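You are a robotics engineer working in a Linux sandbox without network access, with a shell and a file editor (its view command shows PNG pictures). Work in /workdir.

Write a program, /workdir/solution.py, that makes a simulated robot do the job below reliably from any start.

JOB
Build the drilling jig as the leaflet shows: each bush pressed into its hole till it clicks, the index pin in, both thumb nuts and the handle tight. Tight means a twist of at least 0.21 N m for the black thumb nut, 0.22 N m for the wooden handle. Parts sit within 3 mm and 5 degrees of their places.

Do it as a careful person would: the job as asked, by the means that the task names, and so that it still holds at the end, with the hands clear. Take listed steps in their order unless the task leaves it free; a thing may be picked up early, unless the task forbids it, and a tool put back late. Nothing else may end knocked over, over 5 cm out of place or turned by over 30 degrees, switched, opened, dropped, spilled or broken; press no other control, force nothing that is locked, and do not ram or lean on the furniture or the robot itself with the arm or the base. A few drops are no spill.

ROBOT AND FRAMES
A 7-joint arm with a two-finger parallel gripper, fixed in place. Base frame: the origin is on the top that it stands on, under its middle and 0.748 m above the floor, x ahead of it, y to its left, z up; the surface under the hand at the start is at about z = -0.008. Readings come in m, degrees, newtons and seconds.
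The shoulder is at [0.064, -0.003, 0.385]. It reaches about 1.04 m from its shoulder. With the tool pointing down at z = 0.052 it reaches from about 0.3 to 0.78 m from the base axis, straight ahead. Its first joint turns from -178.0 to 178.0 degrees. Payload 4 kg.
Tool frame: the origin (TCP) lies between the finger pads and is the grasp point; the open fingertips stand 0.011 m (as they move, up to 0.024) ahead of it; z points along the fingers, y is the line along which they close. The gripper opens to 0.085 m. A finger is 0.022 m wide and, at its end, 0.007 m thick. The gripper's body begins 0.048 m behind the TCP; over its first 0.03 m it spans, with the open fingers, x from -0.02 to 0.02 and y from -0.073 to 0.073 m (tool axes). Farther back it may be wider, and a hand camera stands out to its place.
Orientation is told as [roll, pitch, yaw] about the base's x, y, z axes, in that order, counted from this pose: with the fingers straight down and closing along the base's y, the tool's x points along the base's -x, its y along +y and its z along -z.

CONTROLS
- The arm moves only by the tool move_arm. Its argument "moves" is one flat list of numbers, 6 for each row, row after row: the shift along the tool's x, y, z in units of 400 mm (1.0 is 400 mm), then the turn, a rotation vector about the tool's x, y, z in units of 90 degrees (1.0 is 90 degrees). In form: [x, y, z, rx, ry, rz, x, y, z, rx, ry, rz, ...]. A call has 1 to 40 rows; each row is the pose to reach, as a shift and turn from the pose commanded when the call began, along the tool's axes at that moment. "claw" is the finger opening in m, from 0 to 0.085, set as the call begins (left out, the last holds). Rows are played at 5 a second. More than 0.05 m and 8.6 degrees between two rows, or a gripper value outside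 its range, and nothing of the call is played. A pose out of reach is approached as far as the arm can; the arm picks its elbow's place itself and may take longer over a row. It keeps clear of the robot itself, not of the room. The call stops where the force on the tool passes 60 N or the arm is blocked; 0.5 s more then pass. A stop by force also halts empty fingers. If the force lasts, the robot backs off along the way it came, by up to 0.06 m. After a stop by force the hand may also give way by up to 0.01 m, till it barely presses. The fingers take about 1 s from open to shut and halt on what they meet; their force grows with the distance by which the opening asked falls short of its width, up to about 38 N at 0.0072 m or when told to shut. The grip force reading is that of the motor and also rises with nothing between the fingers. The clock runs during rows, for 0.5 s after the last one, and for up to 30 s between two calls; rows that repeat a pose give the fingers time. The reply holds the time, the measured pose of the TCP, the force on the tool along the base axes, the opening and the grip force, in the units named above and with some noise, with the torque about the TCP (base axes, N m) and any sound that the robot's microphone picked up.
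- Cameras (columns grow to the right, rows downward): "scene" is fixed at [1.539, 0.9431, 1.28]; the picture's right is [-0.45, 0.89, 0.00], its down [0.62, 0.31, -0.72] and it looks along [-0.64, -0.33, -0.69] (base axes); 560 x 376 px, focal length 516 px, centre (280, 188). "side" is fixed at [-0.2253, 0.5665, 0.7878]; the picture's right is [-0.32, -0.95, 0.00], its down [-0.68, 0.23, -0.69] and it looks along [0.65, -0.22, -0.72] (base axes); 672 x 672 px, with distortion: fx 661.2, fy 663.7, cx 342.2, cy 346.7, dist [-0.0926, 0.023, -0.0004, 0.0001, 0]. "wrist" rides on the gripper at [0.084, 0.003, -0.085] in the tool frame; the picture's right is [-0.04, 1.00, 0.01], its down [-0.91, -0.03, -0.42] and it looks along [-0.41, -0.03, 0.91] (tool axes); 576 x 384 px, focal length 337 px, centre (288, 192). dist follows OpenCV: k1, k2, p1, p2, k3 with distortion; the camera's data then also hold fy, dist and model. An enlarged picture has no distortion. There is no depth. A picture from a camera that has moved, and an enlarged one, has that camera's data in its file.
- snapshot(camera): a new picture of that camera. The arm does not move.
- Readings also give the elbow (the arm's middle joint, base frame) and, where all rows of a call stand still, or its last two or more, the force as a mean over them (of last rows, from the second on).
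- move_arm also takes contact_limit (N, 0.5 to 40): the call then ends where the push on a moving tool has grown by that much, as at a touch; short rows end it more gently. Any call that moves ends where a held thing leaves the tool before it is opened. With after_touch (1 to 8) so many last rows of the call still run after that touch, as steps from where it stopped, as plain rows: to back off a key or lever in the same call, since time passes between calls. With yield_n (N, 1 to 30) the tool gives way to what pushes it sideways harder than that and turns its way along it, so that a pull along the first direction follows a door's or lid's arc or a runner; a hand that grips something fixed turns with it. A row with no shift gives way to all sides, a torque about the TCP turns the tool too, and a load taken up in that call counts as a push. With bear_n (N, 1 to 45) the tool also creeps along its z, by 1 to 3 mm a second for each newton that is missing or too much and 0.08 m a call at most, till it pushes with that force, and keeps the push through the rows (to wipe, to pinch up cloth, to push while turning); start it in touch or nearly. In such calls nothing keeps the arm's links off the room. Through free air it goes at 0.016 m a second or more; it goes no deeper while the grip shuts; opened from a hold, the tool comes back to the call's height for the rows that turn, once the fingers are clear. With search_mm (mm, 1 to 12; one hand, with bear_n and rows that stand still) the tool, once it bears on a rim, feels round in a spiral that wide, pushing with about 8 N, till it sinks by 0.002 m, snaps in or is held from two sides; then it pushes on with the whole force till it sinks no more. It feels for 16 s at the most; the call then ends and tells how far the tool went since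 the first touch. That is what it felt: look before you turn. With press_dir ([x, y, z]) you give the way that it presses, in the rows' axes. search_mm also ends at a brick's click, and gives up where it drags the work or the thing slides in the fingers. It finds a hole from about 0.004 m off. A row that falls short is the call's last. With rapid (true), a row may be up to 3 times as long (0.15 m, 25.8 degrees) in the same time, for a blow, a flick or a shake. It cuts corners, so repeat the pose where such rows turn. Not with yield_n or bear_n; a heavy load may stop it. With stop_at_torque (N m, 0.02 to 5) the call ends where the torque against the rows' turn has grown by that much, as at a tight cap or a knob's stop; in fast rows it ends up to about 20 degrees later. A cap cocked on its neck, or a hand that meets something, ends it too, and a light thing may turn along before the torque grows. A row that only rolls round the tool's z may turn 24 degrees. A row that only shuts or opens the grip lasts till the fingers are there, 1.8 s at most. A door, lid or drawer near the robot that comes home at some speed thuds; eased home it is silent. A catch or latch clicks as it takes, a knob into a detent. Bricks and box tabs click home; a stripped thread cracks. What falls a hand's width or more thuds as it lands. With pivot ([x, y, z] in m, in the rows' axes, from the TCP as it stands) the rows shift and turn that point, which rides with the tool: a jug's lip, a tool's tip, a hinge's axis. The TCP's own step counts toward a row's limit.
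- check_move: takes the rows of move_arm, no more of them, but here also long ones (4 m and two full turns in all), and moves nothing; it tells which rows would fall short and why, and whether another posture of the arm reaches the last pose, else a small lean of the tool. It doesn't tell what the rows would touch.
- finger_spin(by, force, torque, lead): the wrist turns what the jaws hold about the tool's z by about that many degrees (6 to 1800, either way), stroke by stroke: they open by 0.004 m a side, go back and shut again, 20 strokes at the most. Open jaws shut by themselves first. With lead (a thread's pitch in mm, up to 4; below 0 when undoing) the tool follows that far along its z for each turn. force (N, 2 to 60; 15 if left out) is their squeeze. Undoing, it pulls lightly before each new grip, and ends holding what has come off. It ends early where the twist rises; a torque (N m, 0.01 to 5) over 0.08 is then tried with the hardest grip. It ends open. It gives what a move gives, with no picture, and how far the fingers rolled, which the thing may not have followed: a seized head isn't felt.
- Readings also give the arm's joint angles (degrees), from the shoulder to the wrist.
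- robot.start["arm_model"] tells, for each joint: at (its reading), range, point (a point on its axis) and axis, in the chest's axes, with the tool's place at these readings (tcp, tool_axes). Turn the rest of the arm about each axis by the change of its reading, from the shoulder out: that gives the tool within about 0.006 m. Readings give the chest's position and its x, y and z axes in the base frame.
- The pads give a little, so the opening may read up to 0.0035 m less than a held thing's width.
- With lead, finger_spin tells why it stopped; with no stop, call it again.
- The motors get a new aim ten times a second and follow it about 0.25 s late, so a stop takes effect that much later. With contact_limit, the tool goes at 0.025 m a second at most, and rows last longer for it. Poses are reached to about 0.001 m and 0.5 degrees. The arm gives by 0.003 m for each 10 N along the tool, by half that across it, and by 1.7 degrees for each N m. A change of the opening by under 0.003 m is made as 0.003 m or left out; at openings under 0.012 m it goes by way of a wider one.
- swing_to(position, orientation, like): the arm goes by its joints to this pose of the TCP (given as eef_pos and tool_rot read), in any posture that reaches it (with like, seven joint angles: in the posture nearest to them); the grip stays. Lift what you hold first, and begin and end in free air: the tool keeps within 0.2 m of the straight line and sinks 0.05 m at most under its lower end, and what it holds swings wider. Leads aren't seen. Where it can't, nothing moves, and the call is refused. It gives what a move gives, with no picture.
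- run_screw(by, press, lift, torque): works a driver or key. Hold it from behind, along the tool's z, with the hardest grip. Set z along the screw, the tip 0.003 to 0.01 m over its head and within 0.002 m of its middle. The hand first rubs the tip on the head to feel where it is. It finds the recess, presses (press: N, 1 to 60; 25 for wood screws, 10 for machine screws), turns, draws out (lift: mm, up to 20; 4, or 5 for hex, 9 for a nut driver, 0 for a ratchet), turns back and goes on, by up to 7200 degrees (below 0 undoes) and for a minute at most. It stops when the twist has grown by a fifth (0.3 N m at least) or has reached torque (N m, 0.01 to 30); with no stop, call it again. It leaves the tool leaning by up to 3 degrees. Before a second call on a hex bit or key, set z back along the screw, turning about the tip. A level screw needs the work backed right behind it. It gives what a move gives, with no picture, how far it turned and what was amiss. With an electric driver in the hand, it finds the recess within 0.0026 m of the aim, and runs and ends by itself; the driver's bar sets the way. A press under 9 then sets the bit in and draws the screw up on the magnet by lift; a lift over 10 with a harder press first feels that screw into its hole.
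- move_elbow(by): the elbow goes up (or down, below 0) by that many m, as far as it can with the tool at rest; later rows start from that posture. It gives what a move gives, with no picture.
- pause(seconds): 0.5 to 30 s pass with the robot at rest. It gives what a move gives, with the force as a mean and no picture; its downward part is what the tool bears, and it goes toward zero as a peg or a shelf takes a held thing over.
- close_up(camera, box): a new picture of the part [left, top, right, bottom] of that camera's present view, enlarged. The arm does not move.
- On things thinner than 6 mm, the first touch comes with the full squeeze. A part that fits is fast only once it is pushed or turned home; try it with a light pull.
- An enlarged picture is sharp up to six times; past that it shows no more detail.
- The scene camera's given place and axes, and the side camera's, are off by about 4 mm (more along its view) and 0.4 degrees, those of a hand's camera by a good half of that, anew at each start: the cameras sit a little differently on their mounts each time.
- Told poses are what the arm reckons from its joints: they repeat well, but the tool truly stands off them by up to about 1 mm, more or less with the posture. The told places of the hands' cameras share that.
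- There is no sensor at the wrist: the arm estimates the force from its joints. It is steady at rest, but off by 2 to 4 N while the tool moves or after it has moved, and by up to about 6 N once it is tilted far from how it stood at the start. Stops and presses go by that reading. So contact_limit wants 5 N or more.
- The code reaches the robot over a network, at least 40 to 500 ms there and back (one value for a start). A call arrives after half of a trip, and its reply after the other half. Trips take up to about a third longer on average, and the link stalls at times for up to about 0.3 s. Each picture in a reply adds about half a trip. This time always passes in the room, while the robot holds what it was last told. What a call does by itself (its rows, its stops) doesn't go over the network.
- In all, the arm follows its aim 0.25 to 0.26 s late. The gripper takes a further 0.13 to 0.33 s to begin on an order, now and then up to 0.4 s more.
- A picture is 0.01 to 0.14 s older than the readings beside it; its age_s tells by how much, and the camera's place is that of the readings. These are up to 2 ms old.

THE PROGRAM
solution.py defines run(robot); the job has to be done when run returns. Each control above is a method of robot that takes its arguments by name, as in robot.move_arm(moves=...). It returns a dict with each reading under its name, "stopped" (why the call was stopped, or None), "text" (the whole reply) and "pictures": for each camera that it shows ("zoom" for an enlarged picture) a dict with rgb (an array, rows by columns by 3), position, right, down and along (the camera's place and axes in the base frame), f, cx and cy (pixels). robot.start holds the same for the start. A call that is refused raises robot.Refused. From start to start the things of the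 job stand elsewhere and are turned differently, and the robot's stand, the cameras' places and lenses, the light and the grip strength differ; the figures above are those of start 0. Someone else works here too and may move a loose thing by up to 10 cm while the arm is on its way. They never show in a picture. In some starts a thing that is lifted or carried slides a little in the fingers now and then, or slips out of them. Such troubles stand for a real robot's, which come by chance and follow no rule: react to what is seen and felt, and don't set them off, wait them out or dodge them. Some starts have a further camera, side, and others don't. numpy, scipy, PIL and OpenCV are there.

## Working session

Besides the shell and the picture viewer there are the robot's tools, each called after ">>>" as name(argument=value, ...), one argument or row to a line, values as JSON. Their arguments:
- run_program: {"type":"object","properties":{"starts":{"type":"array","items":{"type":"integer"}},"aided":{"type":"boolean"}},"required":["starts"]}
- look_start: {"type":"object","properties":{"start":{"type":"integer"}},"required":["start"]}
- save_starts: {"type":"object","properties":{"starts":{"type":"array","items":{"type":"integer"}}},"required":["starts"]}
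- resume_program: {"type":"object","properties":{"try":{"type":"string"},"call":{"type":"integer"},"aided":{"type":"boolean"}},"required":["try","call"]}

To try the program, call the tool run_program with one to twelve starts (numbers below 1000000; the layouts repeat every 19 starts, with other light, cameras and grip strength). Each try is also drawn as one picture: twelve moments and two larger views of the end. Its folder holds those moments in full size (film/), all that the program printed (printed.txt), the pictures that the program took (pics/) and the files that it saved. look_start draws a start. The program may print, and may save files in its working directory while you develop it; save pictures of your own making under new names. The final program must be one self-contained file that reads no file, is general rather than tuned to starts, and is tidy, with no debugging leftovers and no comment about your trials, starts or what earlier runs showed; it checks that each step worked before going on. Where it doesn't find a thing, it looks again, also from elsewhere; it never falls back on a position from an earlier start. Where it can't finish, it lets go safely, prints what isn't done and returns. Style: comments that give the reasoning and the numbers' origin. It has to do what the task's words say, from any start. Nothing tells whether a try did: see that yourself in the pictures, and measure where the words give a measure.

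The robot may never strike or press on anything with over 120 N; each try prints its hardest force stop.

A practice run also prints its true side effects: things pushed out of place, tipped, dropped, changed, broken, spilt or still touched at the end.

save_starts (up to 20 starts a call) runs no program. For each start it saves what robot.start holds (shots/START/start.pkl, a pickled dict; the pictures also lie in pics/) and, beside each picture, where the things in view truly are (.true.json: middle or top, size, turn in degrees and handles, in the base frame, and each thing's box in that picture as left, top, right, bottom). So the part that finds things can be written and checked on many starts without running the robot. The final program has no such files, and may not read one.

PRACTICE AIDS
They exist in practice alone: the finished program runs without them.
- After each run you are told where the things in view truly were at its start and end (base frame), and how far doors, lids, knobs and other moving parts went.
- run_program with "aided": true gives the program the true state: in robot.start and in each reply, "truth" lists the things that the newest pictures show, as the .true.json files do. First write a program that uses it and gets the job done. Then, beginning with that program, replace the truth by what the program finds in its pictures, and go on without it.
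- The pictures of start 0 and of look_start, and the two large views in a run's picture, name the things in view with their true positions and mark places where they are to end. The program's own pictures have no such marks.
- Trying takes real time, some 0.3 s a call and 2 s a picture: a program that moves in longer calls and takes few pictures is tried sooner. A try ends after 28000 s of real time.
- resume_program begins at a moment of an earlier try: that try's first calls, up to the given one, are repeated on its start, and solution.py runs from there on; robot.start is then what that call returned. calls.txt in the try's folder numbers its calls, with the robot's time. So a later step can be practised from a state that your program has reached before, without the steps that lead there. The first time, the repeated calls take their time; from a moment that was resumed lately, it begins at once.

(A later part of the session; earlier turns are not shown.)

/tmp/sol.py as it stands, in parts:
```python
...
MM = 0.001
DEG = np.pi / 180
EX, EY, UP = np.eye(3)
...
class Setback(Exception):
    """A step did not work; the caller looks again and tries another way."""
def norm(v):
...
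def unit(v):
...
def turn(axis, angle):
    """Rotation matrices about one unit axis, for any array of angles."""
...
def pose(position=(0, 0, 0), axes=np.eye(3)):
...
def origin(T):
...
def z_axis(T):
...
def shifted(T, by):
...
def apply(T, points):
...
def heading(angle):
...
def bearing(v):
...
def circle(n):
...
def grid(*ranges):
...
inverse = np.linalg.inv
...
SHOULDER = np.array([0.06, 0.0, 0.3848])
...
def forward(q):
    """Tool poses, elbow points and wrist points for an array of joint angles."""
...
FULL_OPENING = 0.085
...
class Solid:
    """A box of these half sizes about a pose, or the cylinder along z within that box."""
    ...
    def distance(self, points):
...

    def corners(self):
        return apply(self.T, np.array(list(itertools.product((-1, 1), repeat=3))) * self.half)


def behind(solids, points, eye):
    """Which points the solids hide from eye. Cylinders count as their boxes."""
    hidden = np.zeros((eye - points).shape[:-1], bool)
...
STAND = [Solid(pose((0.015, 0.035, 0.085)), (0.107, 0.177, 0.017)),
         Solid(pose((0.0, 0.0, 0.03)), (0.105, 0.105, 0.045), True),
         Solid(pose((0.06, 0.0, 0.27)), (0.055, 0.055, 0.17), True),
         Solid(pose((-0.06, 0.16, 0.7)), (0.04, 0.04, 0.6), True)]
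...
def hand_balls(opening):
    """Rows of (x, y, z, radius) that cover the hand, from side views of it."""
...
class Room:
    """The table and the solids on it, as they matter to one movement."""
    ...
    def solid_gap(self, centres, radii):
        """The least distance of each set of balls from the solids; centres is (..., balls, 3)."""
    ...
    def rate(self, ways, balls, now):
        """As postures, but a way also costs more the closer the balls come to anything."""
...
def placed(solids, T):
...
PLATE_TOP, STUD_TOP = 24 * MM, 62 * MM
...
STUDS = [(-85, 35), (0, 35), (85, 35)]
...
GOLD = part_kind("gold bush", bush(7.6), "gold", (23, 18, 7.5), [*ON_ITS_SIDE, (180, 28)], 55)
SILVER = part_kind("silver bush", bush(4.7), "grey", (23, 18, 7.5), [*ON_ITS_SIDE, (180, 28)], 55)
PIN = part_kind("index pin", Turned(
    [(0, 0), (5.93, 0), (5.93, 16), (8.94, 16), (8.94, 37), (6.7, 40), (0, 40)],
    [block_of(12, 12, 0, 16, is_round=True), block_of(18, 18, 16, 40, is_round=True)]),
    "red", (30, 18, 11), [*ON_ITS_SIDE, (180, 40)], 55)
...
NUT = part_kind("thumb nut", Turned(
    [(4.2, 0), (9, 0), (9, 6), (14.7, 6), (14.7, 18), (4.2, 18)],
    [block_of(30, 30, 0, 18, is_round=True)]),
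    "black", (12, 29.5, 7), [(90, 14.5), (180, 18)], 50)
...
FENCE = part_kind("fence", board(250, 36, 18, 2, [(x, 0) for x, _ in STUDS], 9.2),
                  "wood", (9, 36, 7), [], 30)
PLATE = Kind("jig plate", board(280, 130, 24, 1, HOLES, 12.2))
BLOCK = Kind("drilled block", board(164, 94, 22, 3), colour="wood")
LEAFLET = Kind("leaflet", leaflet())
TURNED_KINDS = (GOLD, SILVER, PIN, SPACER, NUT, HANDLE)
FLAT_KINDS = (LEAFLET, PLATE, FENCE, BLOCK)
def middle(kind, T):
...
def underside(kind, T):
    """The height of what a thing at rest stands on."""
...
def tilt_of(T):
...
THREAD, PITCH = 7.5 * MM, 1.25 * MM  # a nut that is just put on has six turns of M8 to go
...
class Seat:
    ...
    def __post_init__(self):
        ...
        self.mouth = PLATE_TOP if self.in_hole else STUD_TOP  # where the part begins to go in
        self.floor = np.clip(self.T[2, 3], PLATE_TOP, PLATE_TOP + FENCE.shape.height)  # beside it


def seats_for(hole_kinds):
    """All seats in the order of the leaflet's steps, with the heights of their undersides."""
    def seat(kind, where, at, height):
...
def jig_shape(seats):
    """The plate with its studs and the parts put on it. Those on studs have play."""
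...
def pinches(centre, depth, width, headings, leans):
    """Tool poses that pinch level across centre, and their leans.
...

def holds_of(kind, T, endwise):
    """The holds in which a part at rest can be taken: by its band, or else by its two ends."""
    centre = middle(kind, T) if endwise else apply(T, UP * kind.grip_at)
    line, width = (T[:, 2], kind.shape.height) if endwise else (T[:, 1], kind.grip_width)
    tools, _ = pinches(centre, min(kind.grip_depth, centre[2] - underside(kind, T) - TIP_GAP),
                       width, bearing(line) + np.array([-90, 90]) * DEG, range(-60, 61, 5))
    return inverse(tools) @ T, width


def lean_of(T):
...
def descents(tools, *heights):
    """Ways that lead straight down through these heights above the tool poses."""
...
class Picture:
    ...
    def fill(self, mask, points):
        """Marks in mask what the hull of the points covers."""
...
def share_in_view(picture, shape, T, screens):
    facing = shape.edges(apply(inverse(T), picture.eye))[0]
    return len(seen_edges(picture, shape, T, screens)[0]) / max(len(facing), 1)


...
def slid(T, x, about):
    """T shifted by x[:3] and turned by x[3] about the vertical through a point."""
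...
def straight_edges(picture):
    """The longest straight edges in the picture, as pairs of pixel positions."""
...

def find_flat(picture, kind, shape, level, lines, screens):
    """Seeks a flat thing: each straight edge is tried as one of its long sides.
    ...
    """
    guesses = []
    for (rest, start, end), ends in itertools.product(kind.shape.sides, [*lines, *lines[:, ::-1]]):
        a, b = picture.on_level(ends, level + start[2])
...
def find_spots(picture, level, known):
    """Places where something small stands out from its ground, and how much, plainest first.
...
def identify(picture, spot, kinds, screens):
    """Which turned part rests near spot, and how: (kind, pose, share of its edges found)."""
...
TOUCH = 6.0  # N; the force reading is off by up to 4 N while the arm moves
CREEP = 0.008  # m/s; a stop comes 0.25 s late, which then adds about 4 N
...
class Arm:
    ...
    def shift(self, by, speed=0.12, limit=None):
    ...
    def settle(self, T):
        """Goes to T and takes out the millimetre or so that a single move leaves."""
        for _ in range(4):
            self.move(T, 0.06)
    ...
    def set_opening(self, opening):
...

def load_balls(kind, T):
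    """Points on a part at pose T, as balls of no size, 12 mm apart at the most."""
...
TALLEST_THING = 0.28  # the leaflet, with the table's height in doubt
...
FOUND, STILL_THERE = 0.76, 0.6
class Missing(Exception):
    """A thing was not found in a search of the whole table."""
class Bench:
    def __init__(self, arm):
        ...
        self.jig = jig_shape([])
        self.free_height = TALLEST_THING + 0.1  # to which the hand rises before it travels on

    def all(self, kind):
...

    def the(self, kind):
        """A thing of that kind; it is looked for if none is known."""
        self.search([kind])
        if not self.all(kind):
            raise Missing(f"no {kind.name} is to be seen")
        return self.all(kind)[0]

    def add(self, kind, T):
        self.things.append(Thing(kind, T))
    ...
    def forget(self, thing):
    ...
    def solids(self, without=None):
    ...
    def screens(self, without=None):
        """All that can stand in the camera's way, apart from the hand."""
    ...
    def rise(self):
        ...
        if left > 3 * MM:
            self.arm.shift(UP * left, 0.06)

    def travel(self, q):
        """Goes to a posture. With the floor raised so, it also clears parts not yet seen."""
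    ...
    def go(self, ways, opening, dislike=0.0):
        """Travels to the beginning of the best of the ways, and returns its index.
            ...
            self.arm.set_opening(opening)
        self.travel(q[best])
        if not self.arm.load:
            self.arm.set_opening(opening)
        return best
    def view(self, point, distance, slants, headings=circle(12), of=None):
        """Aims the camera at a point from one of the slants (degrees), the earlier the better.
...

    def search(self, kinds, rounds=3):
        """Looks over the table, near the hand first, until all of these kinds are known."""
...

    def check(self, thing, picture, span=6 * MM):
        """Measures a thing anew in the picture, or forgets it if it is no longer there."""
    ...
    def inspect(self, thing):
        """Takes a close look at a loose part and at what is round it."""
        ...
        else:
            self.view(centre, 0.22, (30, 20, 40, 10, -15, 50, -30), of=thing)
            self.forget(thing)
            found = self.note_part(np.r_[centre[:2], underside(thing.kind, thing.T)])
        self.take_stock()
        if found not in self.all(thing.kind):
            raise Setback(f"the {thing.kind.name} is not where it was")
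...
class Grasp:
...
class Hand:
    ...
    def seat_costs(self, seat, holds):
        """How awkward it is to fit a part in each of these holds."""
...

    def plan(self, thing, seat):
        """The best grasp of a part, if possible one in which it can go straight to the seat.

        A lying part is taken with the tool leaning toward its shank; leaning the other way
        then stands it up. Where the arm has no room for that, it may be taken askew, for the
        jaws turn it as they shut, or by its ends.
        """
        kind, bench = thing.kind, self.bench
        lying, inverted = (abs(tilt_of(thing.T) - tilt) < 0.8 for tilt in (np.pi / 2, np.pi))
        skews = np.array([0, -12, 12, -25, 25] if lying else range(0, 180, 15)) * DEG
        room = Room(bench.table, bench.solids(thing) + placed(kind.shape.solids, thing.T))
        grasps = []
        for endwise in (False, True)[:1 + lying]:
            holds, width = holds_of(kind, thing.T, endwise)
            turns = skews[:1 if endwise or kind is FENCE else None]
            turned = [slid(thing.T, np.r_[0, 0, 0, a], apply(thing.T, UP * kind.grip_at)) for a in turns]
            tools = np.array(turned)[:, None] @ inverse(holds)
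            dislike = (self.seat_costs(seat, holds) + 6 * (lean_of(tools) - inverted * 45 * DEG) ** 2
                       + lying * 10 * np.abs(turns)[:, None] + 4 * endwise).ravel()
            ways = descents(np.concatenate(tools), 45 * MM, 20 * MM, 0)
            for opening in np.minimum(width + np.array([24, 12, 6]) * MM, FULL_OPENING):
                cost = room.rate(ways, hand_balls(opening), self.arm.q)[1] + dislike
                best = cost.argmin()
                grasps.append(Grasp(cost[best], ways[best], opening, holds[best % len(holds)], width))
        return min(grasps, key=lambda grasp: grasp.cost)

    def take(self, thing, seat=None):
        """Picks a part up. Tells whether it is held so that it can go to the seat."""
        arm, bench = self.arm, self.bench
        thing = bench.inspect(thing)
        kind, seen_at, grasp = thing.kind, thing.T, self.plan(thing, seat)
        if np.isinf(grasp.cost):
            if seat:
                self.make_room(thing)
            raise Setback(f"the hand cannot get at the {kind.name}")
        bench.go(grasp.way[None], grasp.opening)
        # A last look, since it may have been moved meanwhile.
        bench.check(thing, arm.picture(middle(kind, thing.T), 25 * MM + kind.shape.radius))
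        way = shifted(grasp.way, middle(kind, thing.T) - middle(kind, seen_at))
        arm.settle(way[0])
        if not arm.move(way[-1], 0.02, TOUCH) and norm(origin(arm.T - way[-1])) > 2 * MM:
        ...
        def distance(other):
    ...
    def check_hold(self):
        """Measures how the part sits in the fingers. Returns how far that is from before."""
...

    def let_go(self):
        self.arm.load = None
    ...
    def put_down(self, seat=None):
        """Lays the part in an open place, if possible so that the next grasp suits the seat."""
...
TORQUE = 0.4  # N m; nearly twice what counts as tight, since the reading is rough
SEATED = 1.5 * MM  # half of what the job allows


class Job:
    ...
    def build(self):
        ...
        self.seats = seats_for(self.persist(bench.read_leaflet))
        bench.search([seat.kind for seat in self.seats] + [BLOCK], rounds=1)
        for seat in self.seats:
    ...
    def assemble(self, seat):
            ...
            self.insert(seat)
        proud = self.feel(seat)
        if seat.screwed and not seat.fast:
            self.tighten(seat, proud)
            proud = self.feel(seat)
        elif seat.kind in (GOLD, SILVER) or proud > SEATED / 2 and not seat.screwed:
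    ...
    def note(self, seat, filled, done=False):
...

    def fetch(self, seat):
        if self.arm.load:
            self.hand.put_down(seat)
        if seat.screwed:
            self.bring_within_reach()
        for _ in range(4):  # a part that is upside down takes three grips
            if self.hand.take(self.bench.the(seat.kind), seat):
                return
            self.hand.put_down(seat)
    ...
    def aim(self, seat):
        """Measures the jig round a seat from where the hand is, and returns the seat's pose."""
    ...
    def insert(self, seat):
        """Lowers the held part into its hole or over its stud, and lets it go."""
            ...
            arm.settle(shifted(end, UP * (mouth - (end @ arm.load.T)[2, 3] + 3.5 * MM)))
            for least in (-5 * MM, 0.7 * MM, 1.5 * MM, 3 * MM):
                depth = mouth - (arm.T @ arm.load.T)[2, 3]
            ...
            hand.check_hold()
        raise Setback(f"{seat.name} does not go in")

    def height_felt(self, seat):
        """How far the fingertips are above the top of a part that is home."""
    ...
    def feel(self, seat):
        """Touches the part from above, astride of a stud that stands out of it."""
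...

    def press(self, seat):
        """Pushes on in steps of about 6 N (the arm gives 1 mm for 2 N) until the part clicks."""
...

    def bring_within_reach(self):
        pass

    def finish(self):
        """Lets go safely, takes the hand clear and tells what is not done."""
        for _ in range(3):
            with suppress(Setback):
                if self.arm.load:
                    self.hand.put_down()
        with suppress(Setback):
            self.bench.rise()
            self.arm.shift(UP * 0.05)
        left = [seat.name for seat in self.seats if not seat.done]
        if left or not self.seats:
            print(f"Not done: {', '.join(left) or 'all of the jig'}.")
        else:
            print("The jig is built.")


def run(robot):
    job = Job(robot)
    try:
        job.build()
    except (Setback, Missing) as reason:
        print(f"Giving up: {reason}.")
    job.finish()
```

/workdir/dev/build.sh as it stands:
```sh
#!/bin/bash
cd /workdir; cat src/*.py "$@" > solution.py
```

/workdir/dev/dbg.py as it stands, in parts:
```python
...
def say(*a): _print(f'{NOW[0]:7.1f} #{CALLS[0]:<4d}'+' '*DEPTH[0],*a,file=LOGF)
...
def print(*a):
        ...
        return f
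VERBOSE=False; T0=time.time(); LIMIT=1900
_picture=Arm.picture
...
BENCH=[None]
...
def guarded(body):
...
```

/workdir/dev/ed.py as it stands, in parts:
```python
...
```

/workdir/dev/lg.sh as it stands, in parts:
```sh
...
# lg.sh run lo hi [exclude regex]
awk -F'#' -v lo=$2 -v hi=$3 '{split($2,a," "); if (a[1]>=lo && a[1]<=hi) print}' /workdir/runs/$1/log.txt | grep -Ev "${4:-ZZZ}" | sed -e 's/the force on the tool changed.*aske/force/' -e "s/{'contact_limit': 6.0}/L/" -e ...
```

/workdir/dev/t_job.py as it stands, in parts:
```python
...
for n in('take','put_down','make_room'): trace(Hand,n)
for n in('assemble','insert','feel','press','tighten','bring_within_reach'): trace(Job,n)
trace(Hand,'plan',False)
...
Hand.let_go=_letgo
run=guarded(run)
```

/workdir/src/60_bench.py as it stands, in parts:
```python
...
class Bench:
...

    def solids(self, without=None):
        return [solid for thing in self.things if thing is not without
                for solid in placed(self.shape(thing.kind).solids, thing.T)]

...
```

```bash
cd /workdir && python3 - <<'E'
import sys; sys.path.insert(0,'dev')
from ed import *
f='src/20_collision.py'
sub(f,"""    def corners(self):
        return apply(self.T, np.array(list(itertools.product((-1, 1), repeat=3))) * self.half)
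""","""    def corners(self):
        return apply(self.T, np.array(list(itertools.product((-1, 1), repeat=3))) * self.half)

    def top(self):
        return self.corners()[:, 2].max()
""")
f='src/35_grips.py'
sub(f,"""


def holds_of(kind, T, endwise):
    \"\"\"The holds in which a part at rest can be taken: by its band, or else by its two ends.\"\"\"
    centre = middle(kind, T) if endwise else apply(T, UP * kind.grip_at)
    line, width = (T[:, 2], kind.shape.height) if endwise else (T[:, 1], kind.grip_width)
""","""
def holds_of(kind, T, endwise, aside):
    \"\"\"The holds in which a part at rest can be taken: by its band, or else by its two ends.\"\"\"
    centre = middle(kind, T) if endwise else apply(T, UP * kind.grip_at)
    line, width = (T[:3, 2], kind.shape.height) if endwise else (T[:3, 1], kind.grip_width)
    centre = centre + np.cross(line, UP) * aside
""")
f='src/40_vision.py'
sub(f,"/ max(len(facing), 1)","/ max(len(facing), 30)")
f='src/60_bench.py'
sub(f,"""        self.free_height = TALLEST_THING + 0.1  # to which the hand rises before it travels on
""","""        # Before the hand travels on, it rises to this height by the way that it came down.
        self.free_height, self.way_up = TALLEST_THING + 0.1, UP
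""")
between(f,"    def the(self, kind):","    def add(",'''    def the(self, kind):
        """A thing of that kind, first one that lies on another. It is sought if none is known."""
        self.search([kind])
        if not self.all(kind):
            raise Missing(f"no {kind.name} is to be seen")
        return max(self.all(kind), key=lambda thing: underside(kind, thing.T) > self.table + 0.01)

''')
sub(f,"self.arm.shift(UP * left, 0.06)","self.arm.shift(self.way_up / self.way_up[2] * left, 0.06)")
sub(f,"""        self.travel(q[best])
""","""        self.travel(q[best])
        self.way_up = origin(ways[best, 0] - ways[best, -1]) if ways.shape[1] > 1 else UP
""")
between(f,"    def search(self, kinds, rounds=3):","    def check(self, thing",'''    def search(self, kinds, rounds=(1, 2, 3)):
        """Looks over the table, near the hand first, until all of these kinds are known.

        Each round looks from between the last one's views and heeds fainter spots. From
        round 1 on it looks on top of things too, and from round 2 on it doubts the parts it knows.
        """
        focus = np.r_[origin(self.arm.T)[:2], self.table]
        foot = np.r_[SHOULDER[:2], self.table]
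        for round_ in rounds:
            # Three rings of views 0.3 m apart cover all that the arm can reach.
            points = [foot + heading(bearing(focus - foot) + angle + round_ * 2.4 / count) * radius
                      for radius, count in ((0.24, 5), (0.5, 10), (0.77, 14))
                      for angle in circle(count)]
            points = [p for p in points if not self.table_felt
                      or norm(p - self.ground).min() < 0.4 + 0.05 * round_]
            for point in [focus] + sorted(points, key=lambda p: norm(p - focus)):
                missing = [kind for kind in kinds if len(self.all(kind)) < kinds.count(kind)]
                if not missing:
                    return
                with suppress(Setback):
                    if missing[0] in TURNED_KINDS:
                        self.view(point, 0.42, (20, 30, 10, -15))
                        self.take_stock(round_)
                    else:
                        self.view(point, 0.56, (10, 0, 20))
                        self.note_flats(self.arm.picture())

    def take_stock(self, round_=0):
        """Notes the things in the present view, as thoroughly as that round of a search does."""
        picture = self.arm.picture()
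        self.note_flats(picture)
        if not self.table_felt:
            return
        flats = [solid for kind in FLAT_KINDS for thing in self.all(kind)
                 for solid in placed(self.shape(kind).solids, thing.T)]
        table = Solid(pose(np.r_[SHOULDER[:2], self.table]), (1.02, 1.02, 0), True)  # within reach
        boards = [solid for solid in flats + STAND if not solid.is_round and solid.half[2] < 0.02]
        for ground in [table] + boards * (round_ > 0):
            known = [solid for solid in (flats + STAND if round_ > 1 else self.screens())
                     if solid.top() > ground.top() + 1 * MM]
            spots = [spot for spot, salience in find_spots(picture, ground.top(), known)
                     if salience > 3 - 0.4 * round_ and ground.distance(spot) < 1 * MM]
            for spot in spots[:16]:
                if round_ > 1 or self.room().solid_gap(spot + UP[None] * 7 * MM, 0) > 4 * MM:
                    self.note_part(spot)

    def note_flats(self, picture):
        """Checks the known flat things against the picture, and seeks the others in it."""
        for kind in FLAT_KINDS:
            shape, known = self.shape(kind), next(iter(self.all(kind)), None)
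            if known and share_in_view(picture, shape, known.T, self.screens(known)) < 0.55:
                continue
            if known:
                with suppress(Setback):
                    self.check(known, picture, 10 * MM)
                    continue
            T, share, in_view = find_flat(picture, kind, shape, self.table, self.screens())
            if share > FOUND + 0.05 and in_view > 0.6 and self.has_room(kind, T):
                self.add(kind, T)
            elif known and kind is LEAFLET:
                self.things.append(known)  # it hardly shows edge on, and is too tall to forget

    def has_room(self, kind, T):
        """Whether a thing could be at T without going through another."""
        return self.room().solid_gap(load_balls(kind, T)[:, :3], 0) > -6 * MM or kind is LEAFLET

    def note_part(self, spot):
        """Looks closely at a spot, and notes the turned part that lies there, if any."""
        picture = self.arm.picture(spot + UP * 12 * MM, 50 * MM)
        for plate in self.all(PLATE):  # so that nothing built in is taken for a loose part
            for solid in placed(self.jig.solids, plate.T):
                if solid.is_round and solid.top() > plate.T[2, 3] + PLATE_TOP + 1 * MM:
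                    picture.fill(picture.covered, solid_points(solid))
        kind, T, share = identify(picture, spot, TURNED_KINDS, self.screens())
        if share < FOUND:
            return None
        self.things = [thing for thing in self.things if thing.kind in FLAT_KINDS
                       or norm(middle(thing.kind, thing.T) - middle(kind, T)) > 15 * MM]
        return self.add(kind, T)

''')
sub(f,"""            self.view(centre, 0.22, (30, 20, 40, 10, -15, 50, -30), of=thing)
            self.forget(thing)
""","""            try:
                self.view(centre, 0.22, (30, 20, 40, 10, -15, 50, -30), of=thing)
            finally:
                self.forget(thing)
""")
f='src/40_vision.py'
sub(f,"def find_flat(picture, kind, shape, level, lines, screens):","def find_flat(picture, kind, shape, level, screens):")
sub(f,"""    guesses = []
    for (rest, start, end), ends""","""    guesses, lines = [], straight_edges(picture)
    for (rest, start, end), ends""")
f='src/50_arm.py'
between(f,"def load_balls(kind, T):",None,'''def solid_points(solid):
    """Points on a solid, 12 mm apart at the most."""
    x, y, z = (np.linspace(-h, h, int(h / (6 * MM)) + 2) for h in solid.half)
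    plan = heading(circle(12))[:, :2] * x[-1] if solid.is_round else itertools.product(x, y)
    return apply(solid.T, [(*p, height) for p in plan for height in z])


def load_balls(kind, T):
    """A part at pose T, as balls of no size."""
    points = np.concatenate([solid_points(solid) for solid in placed(kind.shape.solids, T)])
    return np.pad(points, ((0, 0), (0, 1)))


''')
f='src/70_handling.py'
between(f,"    def plan(self, thing, seat):","    def take(self",'''    def plan(self, thing, seat):
        """The best grasp of a part, if possible one in which it can go straight to the seat.

        Under an overhang the hand comes in along its fingers instead of straight down, and
        beside a wall it takes the part off its middle, to lay it in the open first.
        """
        for aside, slantwise in itertools.product(np.array([0, 7, -7]) * MM, (False, True)):
            grasp = min(self.grasps(thing, None if aside else seat, aside, slantwise),
                        key=lambda grasp: grasp.cost)
            if np.isfinite(grasp.cost):
                break
        return grasp

    def grasps(self, thing, seat, aside, slantwise):
        """The best grasp for each opening of the fingers.

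        A lying part is taken with the tool leaning toward its shank; leaning the other way
        then stands it up. Where the arm has no room for that, it may be taken askew, for the
        jaws turn it as they shut, or by its ends.
        """
        kind, bench = thing.kind, self.bench
        lying, inverted = (abs(tilt_of(thing.T) - tilt) < 0.8 for tilt in (np.pi / 2, np.pi))
        skews = np.array([0, -12, 12, -25, 25] if lying else range(0, 180, 15)) * DEG
        room = Room(bench.table, bench.solids(thing) + placed(kind.shape.solids, thing.T))
        band = apply(thing.T, UP * kind.grip_at)
        for endwise in (False, True)[:1 + lying]:
            holds, width = holds_of(kind, thing.T, endwise, aside)
            turns = skews[:1 if endwise or kind is FENCE else None]
            turned = np.array([slid(thing.T, np.r_[0, 0, 0, angle], band) for angle in turns])
            tools = turned[:, None] @ inverse(holds)
            dislike = (self.seat_costs(seat, holds) + 6 * (lean_of(tools) - inverted * 45 * DEG) ** 2
                       + lying * 10 * np.abs(turns)[:, None] + 4 * endwise).ravel()
            tools = np.concatenate(tools)
            back = -z_axis(tools) if slantwise else UP
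            ways = np.stack([shifted(tools, back * by * MM) for by in (45, 20, 0)], 1)
            for opening in np.minimum(width + np.array([24, 12, 6]) * MM, FULL_OPENING):
                cost = room.rate(ways, hand_balls(opening), self.arm.q)[1] + dislike
                best = cost.argmin()
                yield Grasp(cost[best], ways[best], opening, holds[best % len(holds)], width)

''')
sub(f,'''    def let_go(self):''','''    def correct_hold(self, height):
        """Moves the hold along the camera's line of sight so that the part is so much higher.

        That is the direction which a picture tells least well, and a touch exactly.
        """
        arm = self.arm
        sight = unit(origin(arm.told_mount) - origin(arm.load.T))
        steepness = arm.T[2, :3] @ sight
        if steepness > 0.5:
            arm.load.T = shifted(arm.load.T, sight * height / steepness)

    def let_go(self):''')
f='src/80_job.py'
sub(f,"+ [BLOCK], rounds=1)","+ [BLOCK], rounds=[0])")
between(f,"    def fetch(self, seat):","        for _ in range(4):",'''    def fetch(self, seat):
        """Gets a part for the seat into the hand. One that has gone astray is sought first."""
        if self.arm.load:
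            self.hand.put_down(seat)
        if seat.screwed:
            self.bring_within_reach()
        self.bench.search([s.kind for s in self.seats if s.kind is seat.kind and not s.filled], [1])
''')
between(f,"            for least in (-5 * MM","        raise Setback(f\"{seat.name} does not go in\")",'''            depth = self.lower(seat, end, mouth)
            if depth > seat.sure_depth or (arm.T - end)[2, 3] < 1 * MM:
                hand.let_go()
                return self.note(seat, filled=True)
            touch = arm.T
            bench.rise()
            hand.check_hold()
            depth = mouth - (touch @ arm.load.T)[2, 3]
            hand.correct_hold(depth - np.clip(depth, -0.5 * MM, 1 * MM))
''')
sub(f,"    def height_felt(self",'''    def lower(self, seat, end, mouth):
        """Pushes lightly toward end as long as that gains depth. Returns the depth reached."""
        arm = self.arm
        for least in (0.7 * MM, 1.5 * MM, 3 * MM, np.inf):
            arrived = arm.shift(UP * (end - arm.T)[2, 3], CREEP, TOUCH)
            depth = mouth - (arm.T @ arm.load.T)[2, 3]
            if arrived or depth < least or depth > seat.sure_depth and seat.screwed:
                return depth

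    def height_felt(self''')
sub(f,"""        proud = self.feel(seat)
        if seat.screwed and not seat.fast:""","""        proud = self.feel(seat)
        if proud > 2 * SEATED + THREAD * seat.screwed:
            self.check_upright(seat)
        if seat.screwed and not seat.fast:""")
sub(f,"    def press(self, seat):",'''    def check_upright(self, seat):
        """Makes sure that what was felt too high at a seat is not a part that has fallen over."""
        spot = apply(self.bench.the(PLATE).T, np.r_[origin(seat.T)[:2], seat.floor])
        self.bench.view(spot, 0.22, (20, 30, 10, -15))
        self.note(seat, filled=False)
        found = self.bench.note_part(spot)
        if found and tilt_of(found.T) > 45 * DEG:
            raise Setback(f"{seat.name} has fallen over")
        self.bench.forget(found)
        self.note(seat, filled=True)
        self.feel(seat)

    def press(self, seat):''')
between(f,"    def bring_within_reach(self):","    def finish(self):",'''    def bring_within_reach(self):
        """Draws the jig nearer by its fence, no more than it takes to stand over every stud."""
        arm, bench, plate = self.arm, self.bench, self.bench.the(PLATE)

        def farthest_stud(T):
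            return norm((apply(T, np.pad(STUDS, ((0, 0), (0, 1))) * MM) - SHOULDER)[:, :2]).max()

        if farthest_stud(plate.T) < UPRIGHT_REACH + 8 * MM:
            return
        bench.inspect(plate)
        room, body = Room(bench.table, bench.solids(plate)), load_balls(PLATE, pose())[:, :3]

        def cost(x):  # in shares of the 5 cm and 30 degrees that count as out of place
            there = apply(slid(plate.T, x, origin(plate.T)), body)
            return max(norm(x[:3]) / 0.05, abs(x[3]) / (30 * DEG)) + (room.solid_gap(there, 0) < 5 * MM)

        steps = np.arange(-0.09, 0.091, 0.006)
        moves = [x for x in grid(steps, steps, [0], np.linspace(-24, 24, 9) * DEG)
                 if -6 * MM < farthest_stud(slid(plate.T, x, origin(plate.T))) - UPRIGHT_REACH < 0]
        if not moves:
            raise Setback("the jig is too far off")
        move, pivot = min(moves, key=cost), origin(plate.T)
        fence = next(seat for seat in self.seats if seat.kind is FENCE)
        centre = apply(plate.T @ fence.T, (0.03, 0, FENCE.grip_at))  # beside the middle stud
        tools, leans = pinches(centre, FENCE.grip_depth, FENCE.grip_width,
                               bearing(plate.T[:, 0]) + circle(2), range(-40, 41, 5))
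        ways = descents(tools, 45 * MM, 0)
        tool = tools[bench.go(ways, FENCE.grip_width + 12 * MM, 2 * leans)]
        arm.move(shifted(tool, apply(self.aim(fence), (0.03, 0, FENCE.grip_at)) - centre), 0.02, TOUCH)
        arm.set_opening(0)
        gripped = inverse(arm.T) @ plate.T
        arm.move(slid(arm.T, move, pivot), 0.012, 30)  # the jig slides at 5 to 10 N
        plate.T = pose(np.r_[origin(arm.T @ gripped)[:2], plate.T[2, 3]],
                       turn(UP, bearing((arm.T @ gripped)[:, 0])))
        self.hand.let_go()
        if farthest_stud(bench.inspect(plate).T) > UPRIGHT_REACH + 8 * MM:
            raise Setback("the jig is still too far off")

''')
sub(f,"SEATED = 1.5 * MM  # half of what the job allows\n","SEATED = 1.5 * MM  # half of what the job allows\nUPRIGHT_REACH = 0.7  # from the shoulder; the task gives 0.716 m\n")
f='src/35_grips.py'
sub(f,"        self.floor = np.clip(","        self.sure_depth = (3 if self.kind is NUT else 7) * MM  # a nut meets the thread at 4.5 mm\n        self.floor = np.clip(")
sub('dev/t_job.py',"'tighten','bring_within_reach')","'tighten','bring_within_reach','check_upright')")
sub('dev/t_job.py',"run=guarded(run)",'''_route=Room.route
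def _rt(self,start,goal,*a):
    r=_route(self,start,goal,*a)
    if r and BENCH[0].arm.load:
        st=[start,*r]; P=origin(forward(np.concatenate([np.linspace(a,b,20) for a,b in zip(st,st[1:])]))[0]); d=unit((P[-1]-P[0])*[1,1,0])
        say('ROUTE',len(r),'maxz',round(P[:,2].max(),2),'off',round(np.abs((P-P[0])@np.cross(d,UP)).max(),2),'len',round(norm(np.diff(P,axis=0)).sum(),2),'direct',round(norm(P[-1]-P[0]),2),'dq',round(sum(np.abs(b-a).max() for a,b in zip(st,st[1:]))/DEG))
    return r
Room.route=_rt
run=guarded(run)''')
sub('dev/dbg.py',"LIMIT=1900","LIMIT=2700")
E
python3 dev/ev_plan.py 11; python3 -m pyflakes /tmp/sol.py 2>&1 | head; grep -n "lines" /tmp/sol.py | head
```

```text
11 [5s] go11/45 go18/45/o12/s25 go37/35/E@0.16 si36/20/E@0.19 si37/20/E@0.18 si12/45/o12 si12/50 in3/5 fe3/5 sp3/0 sp3/0 th1/0 th2/10 ha7/35
python3.13: No module named pyflakes
401:        """Points and tangents of the rims and outlines seen from eye, all in its own frame."""
496:    lines = np.array([((-11, 0.07, -6), (-11, 0.07, -34)), ((-6, 0, 0), (6, 0, 0)),
499:    lines = lines * MM + [0, FULL_OPENING / 2, fingertip(FULL_OPENING)]
501:                 for line in lines for side in (-1, 1)], [block_of(22, 100, 0, 11)], [])
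1014:    guesses, lines = [], straight_edges(picture)
1015:    for (rest, start, end), ends in itertools.product(kind.shape.sides, [*lines, *lines[:, ::-1]]):
```

```bash
cd /workdir && python3 - <<'E'
import sys; sys.path.insert(0,'dev')
from ed import *
f='src/60_bench.py'
sub(f,"""    def solids(self, without=None):
        return [solid for thing in self.things if thing is not without
""","""    def solids(self, without=None, kinds=FLAT_KINDS + TURNED_KINDS):
        return [solid for thing in self.things if thing is not without and thing.kind in kinds
""")
sub(f,"""        flats = [solid for kind in FLAT_KINDS for thing in self.all(kind)
                 for solid in placed(self.shape(kind).solids, thing.T)]
""","""        flats = STAND + self.solids(kinds=FLAT_KINDS)
""")
sub(f,"[solid for solid in flats + STAND if not solid.is_round and solid.half[2] < 0.02]","[solid for solid in flats if not solid.is_round and solid.top() < 0.12]")
sub(f,"(flats + STAND if round_ > 1","(flats if round_ > 1")
between(f,"    def has_room(self","    def note_part(",'''    def has_room(self, kind, T):
        """Whether a flat thing could be at T without going through another."""
        room = Room(self.table, self.solids(kinds=FLAT_KINDS))
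        return kind is LEAFLET or room.solid_gap(load_balls(kind, T)[:, :3], 0) > -6 * MM

''')
E
cat > dev/judge.py <<'E'
"""judge.py run-number: summary of each try from its own log"""
import sys,glob,re
for d in sorted(glob.glob(f'/workdir/runs/{sys.argv[1]}_*'),key=lambda s:int(s.split('start')[1])):
    try: L=open(d+'/log.txt').read()
    except Exception: print(d,'no log'); continue
    P=re.findall(r'#(\d+) +PRINT (.*)',L)
    print(d.split('/')[-1],'|',' | '.join(f"#{n} {t.replace('Trying again: ','').replace('the ','')[:48]}" for n,t in P[:7]+P[7:][-3:]))
E
python3 - <<'E'
import sys; sys.path.insert(0,'/workdir/dev')
from lib import *
# dry check of take_stock with a logged picture
L=load('013_start1'); P=L['pics']; i=[k for k,d in enumerate(P) if d['who']=='take_stock' and d['call']>531][0]
d=P[i]; b=bench_of(d['things'],d['table']); b.table_felt=True
seats=seats_for([PIN,GOLD,GOLD]+[SILVER]*4+[GOLD])
for s in seats[:7]: s.filled=s.done=True
b.jig=jig_shape(seats)
b.arm.picture=lambda *a: lpic(d)
o=b.note_part
b.note_part=lambda s:print(s,getattr(o(s),'kind',None) and 'found')
t=time.time(); b.take_stock(1); print(time.time()-t); b.take_stock(2)
E
dev/build.sh dev/dbg.py dev/t_job.py
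```

```text
[0.444 0.045 0.017] found
[0.408 0.094 0.017] None
[0.442 0.206 0.011] None
[ 0.364 -0.09   0.014] None
6.808771371841431
[ 0.683  0.132 -0.006] found
[ 0.66   0.309 -0.006] found
[0.444 0.045 0.017] None
[0.408 0.094 0.017] None
[ 0.365 -0.09   0.014] None
[ 0.377 -0.053  0.014] None
```

```bash
cd /workdir && python3 - <<'E'
import sys; sys.path.insert(0,'dev')
from ed import *
f='src/60_bench.py'
between(f,"        kind, T, share = identify(picture, spot","    def check(self",'''        kind, T, share = identify(picture, spot, TURNED_KINDS, self.screens(self.part_at(spot)))
        if share < FOUND:
            return None
        self.forget(self.part_at(middle(kind, T)))
        return self.add(kind, T)

    def part_at(self, point):
        return next((thing for thing in self.things if thing.kind in TURNED_KINDS
                     and norm((middle(thing.kind, thing.T) - point)[:2]) < 15 * MM), None)

''')
E
dev/build.sh dev/dbg.py dev/t_job.py; python3 -c "import ast;ast.parse(open('solution.py').read())"
```

```text
(no output)
```

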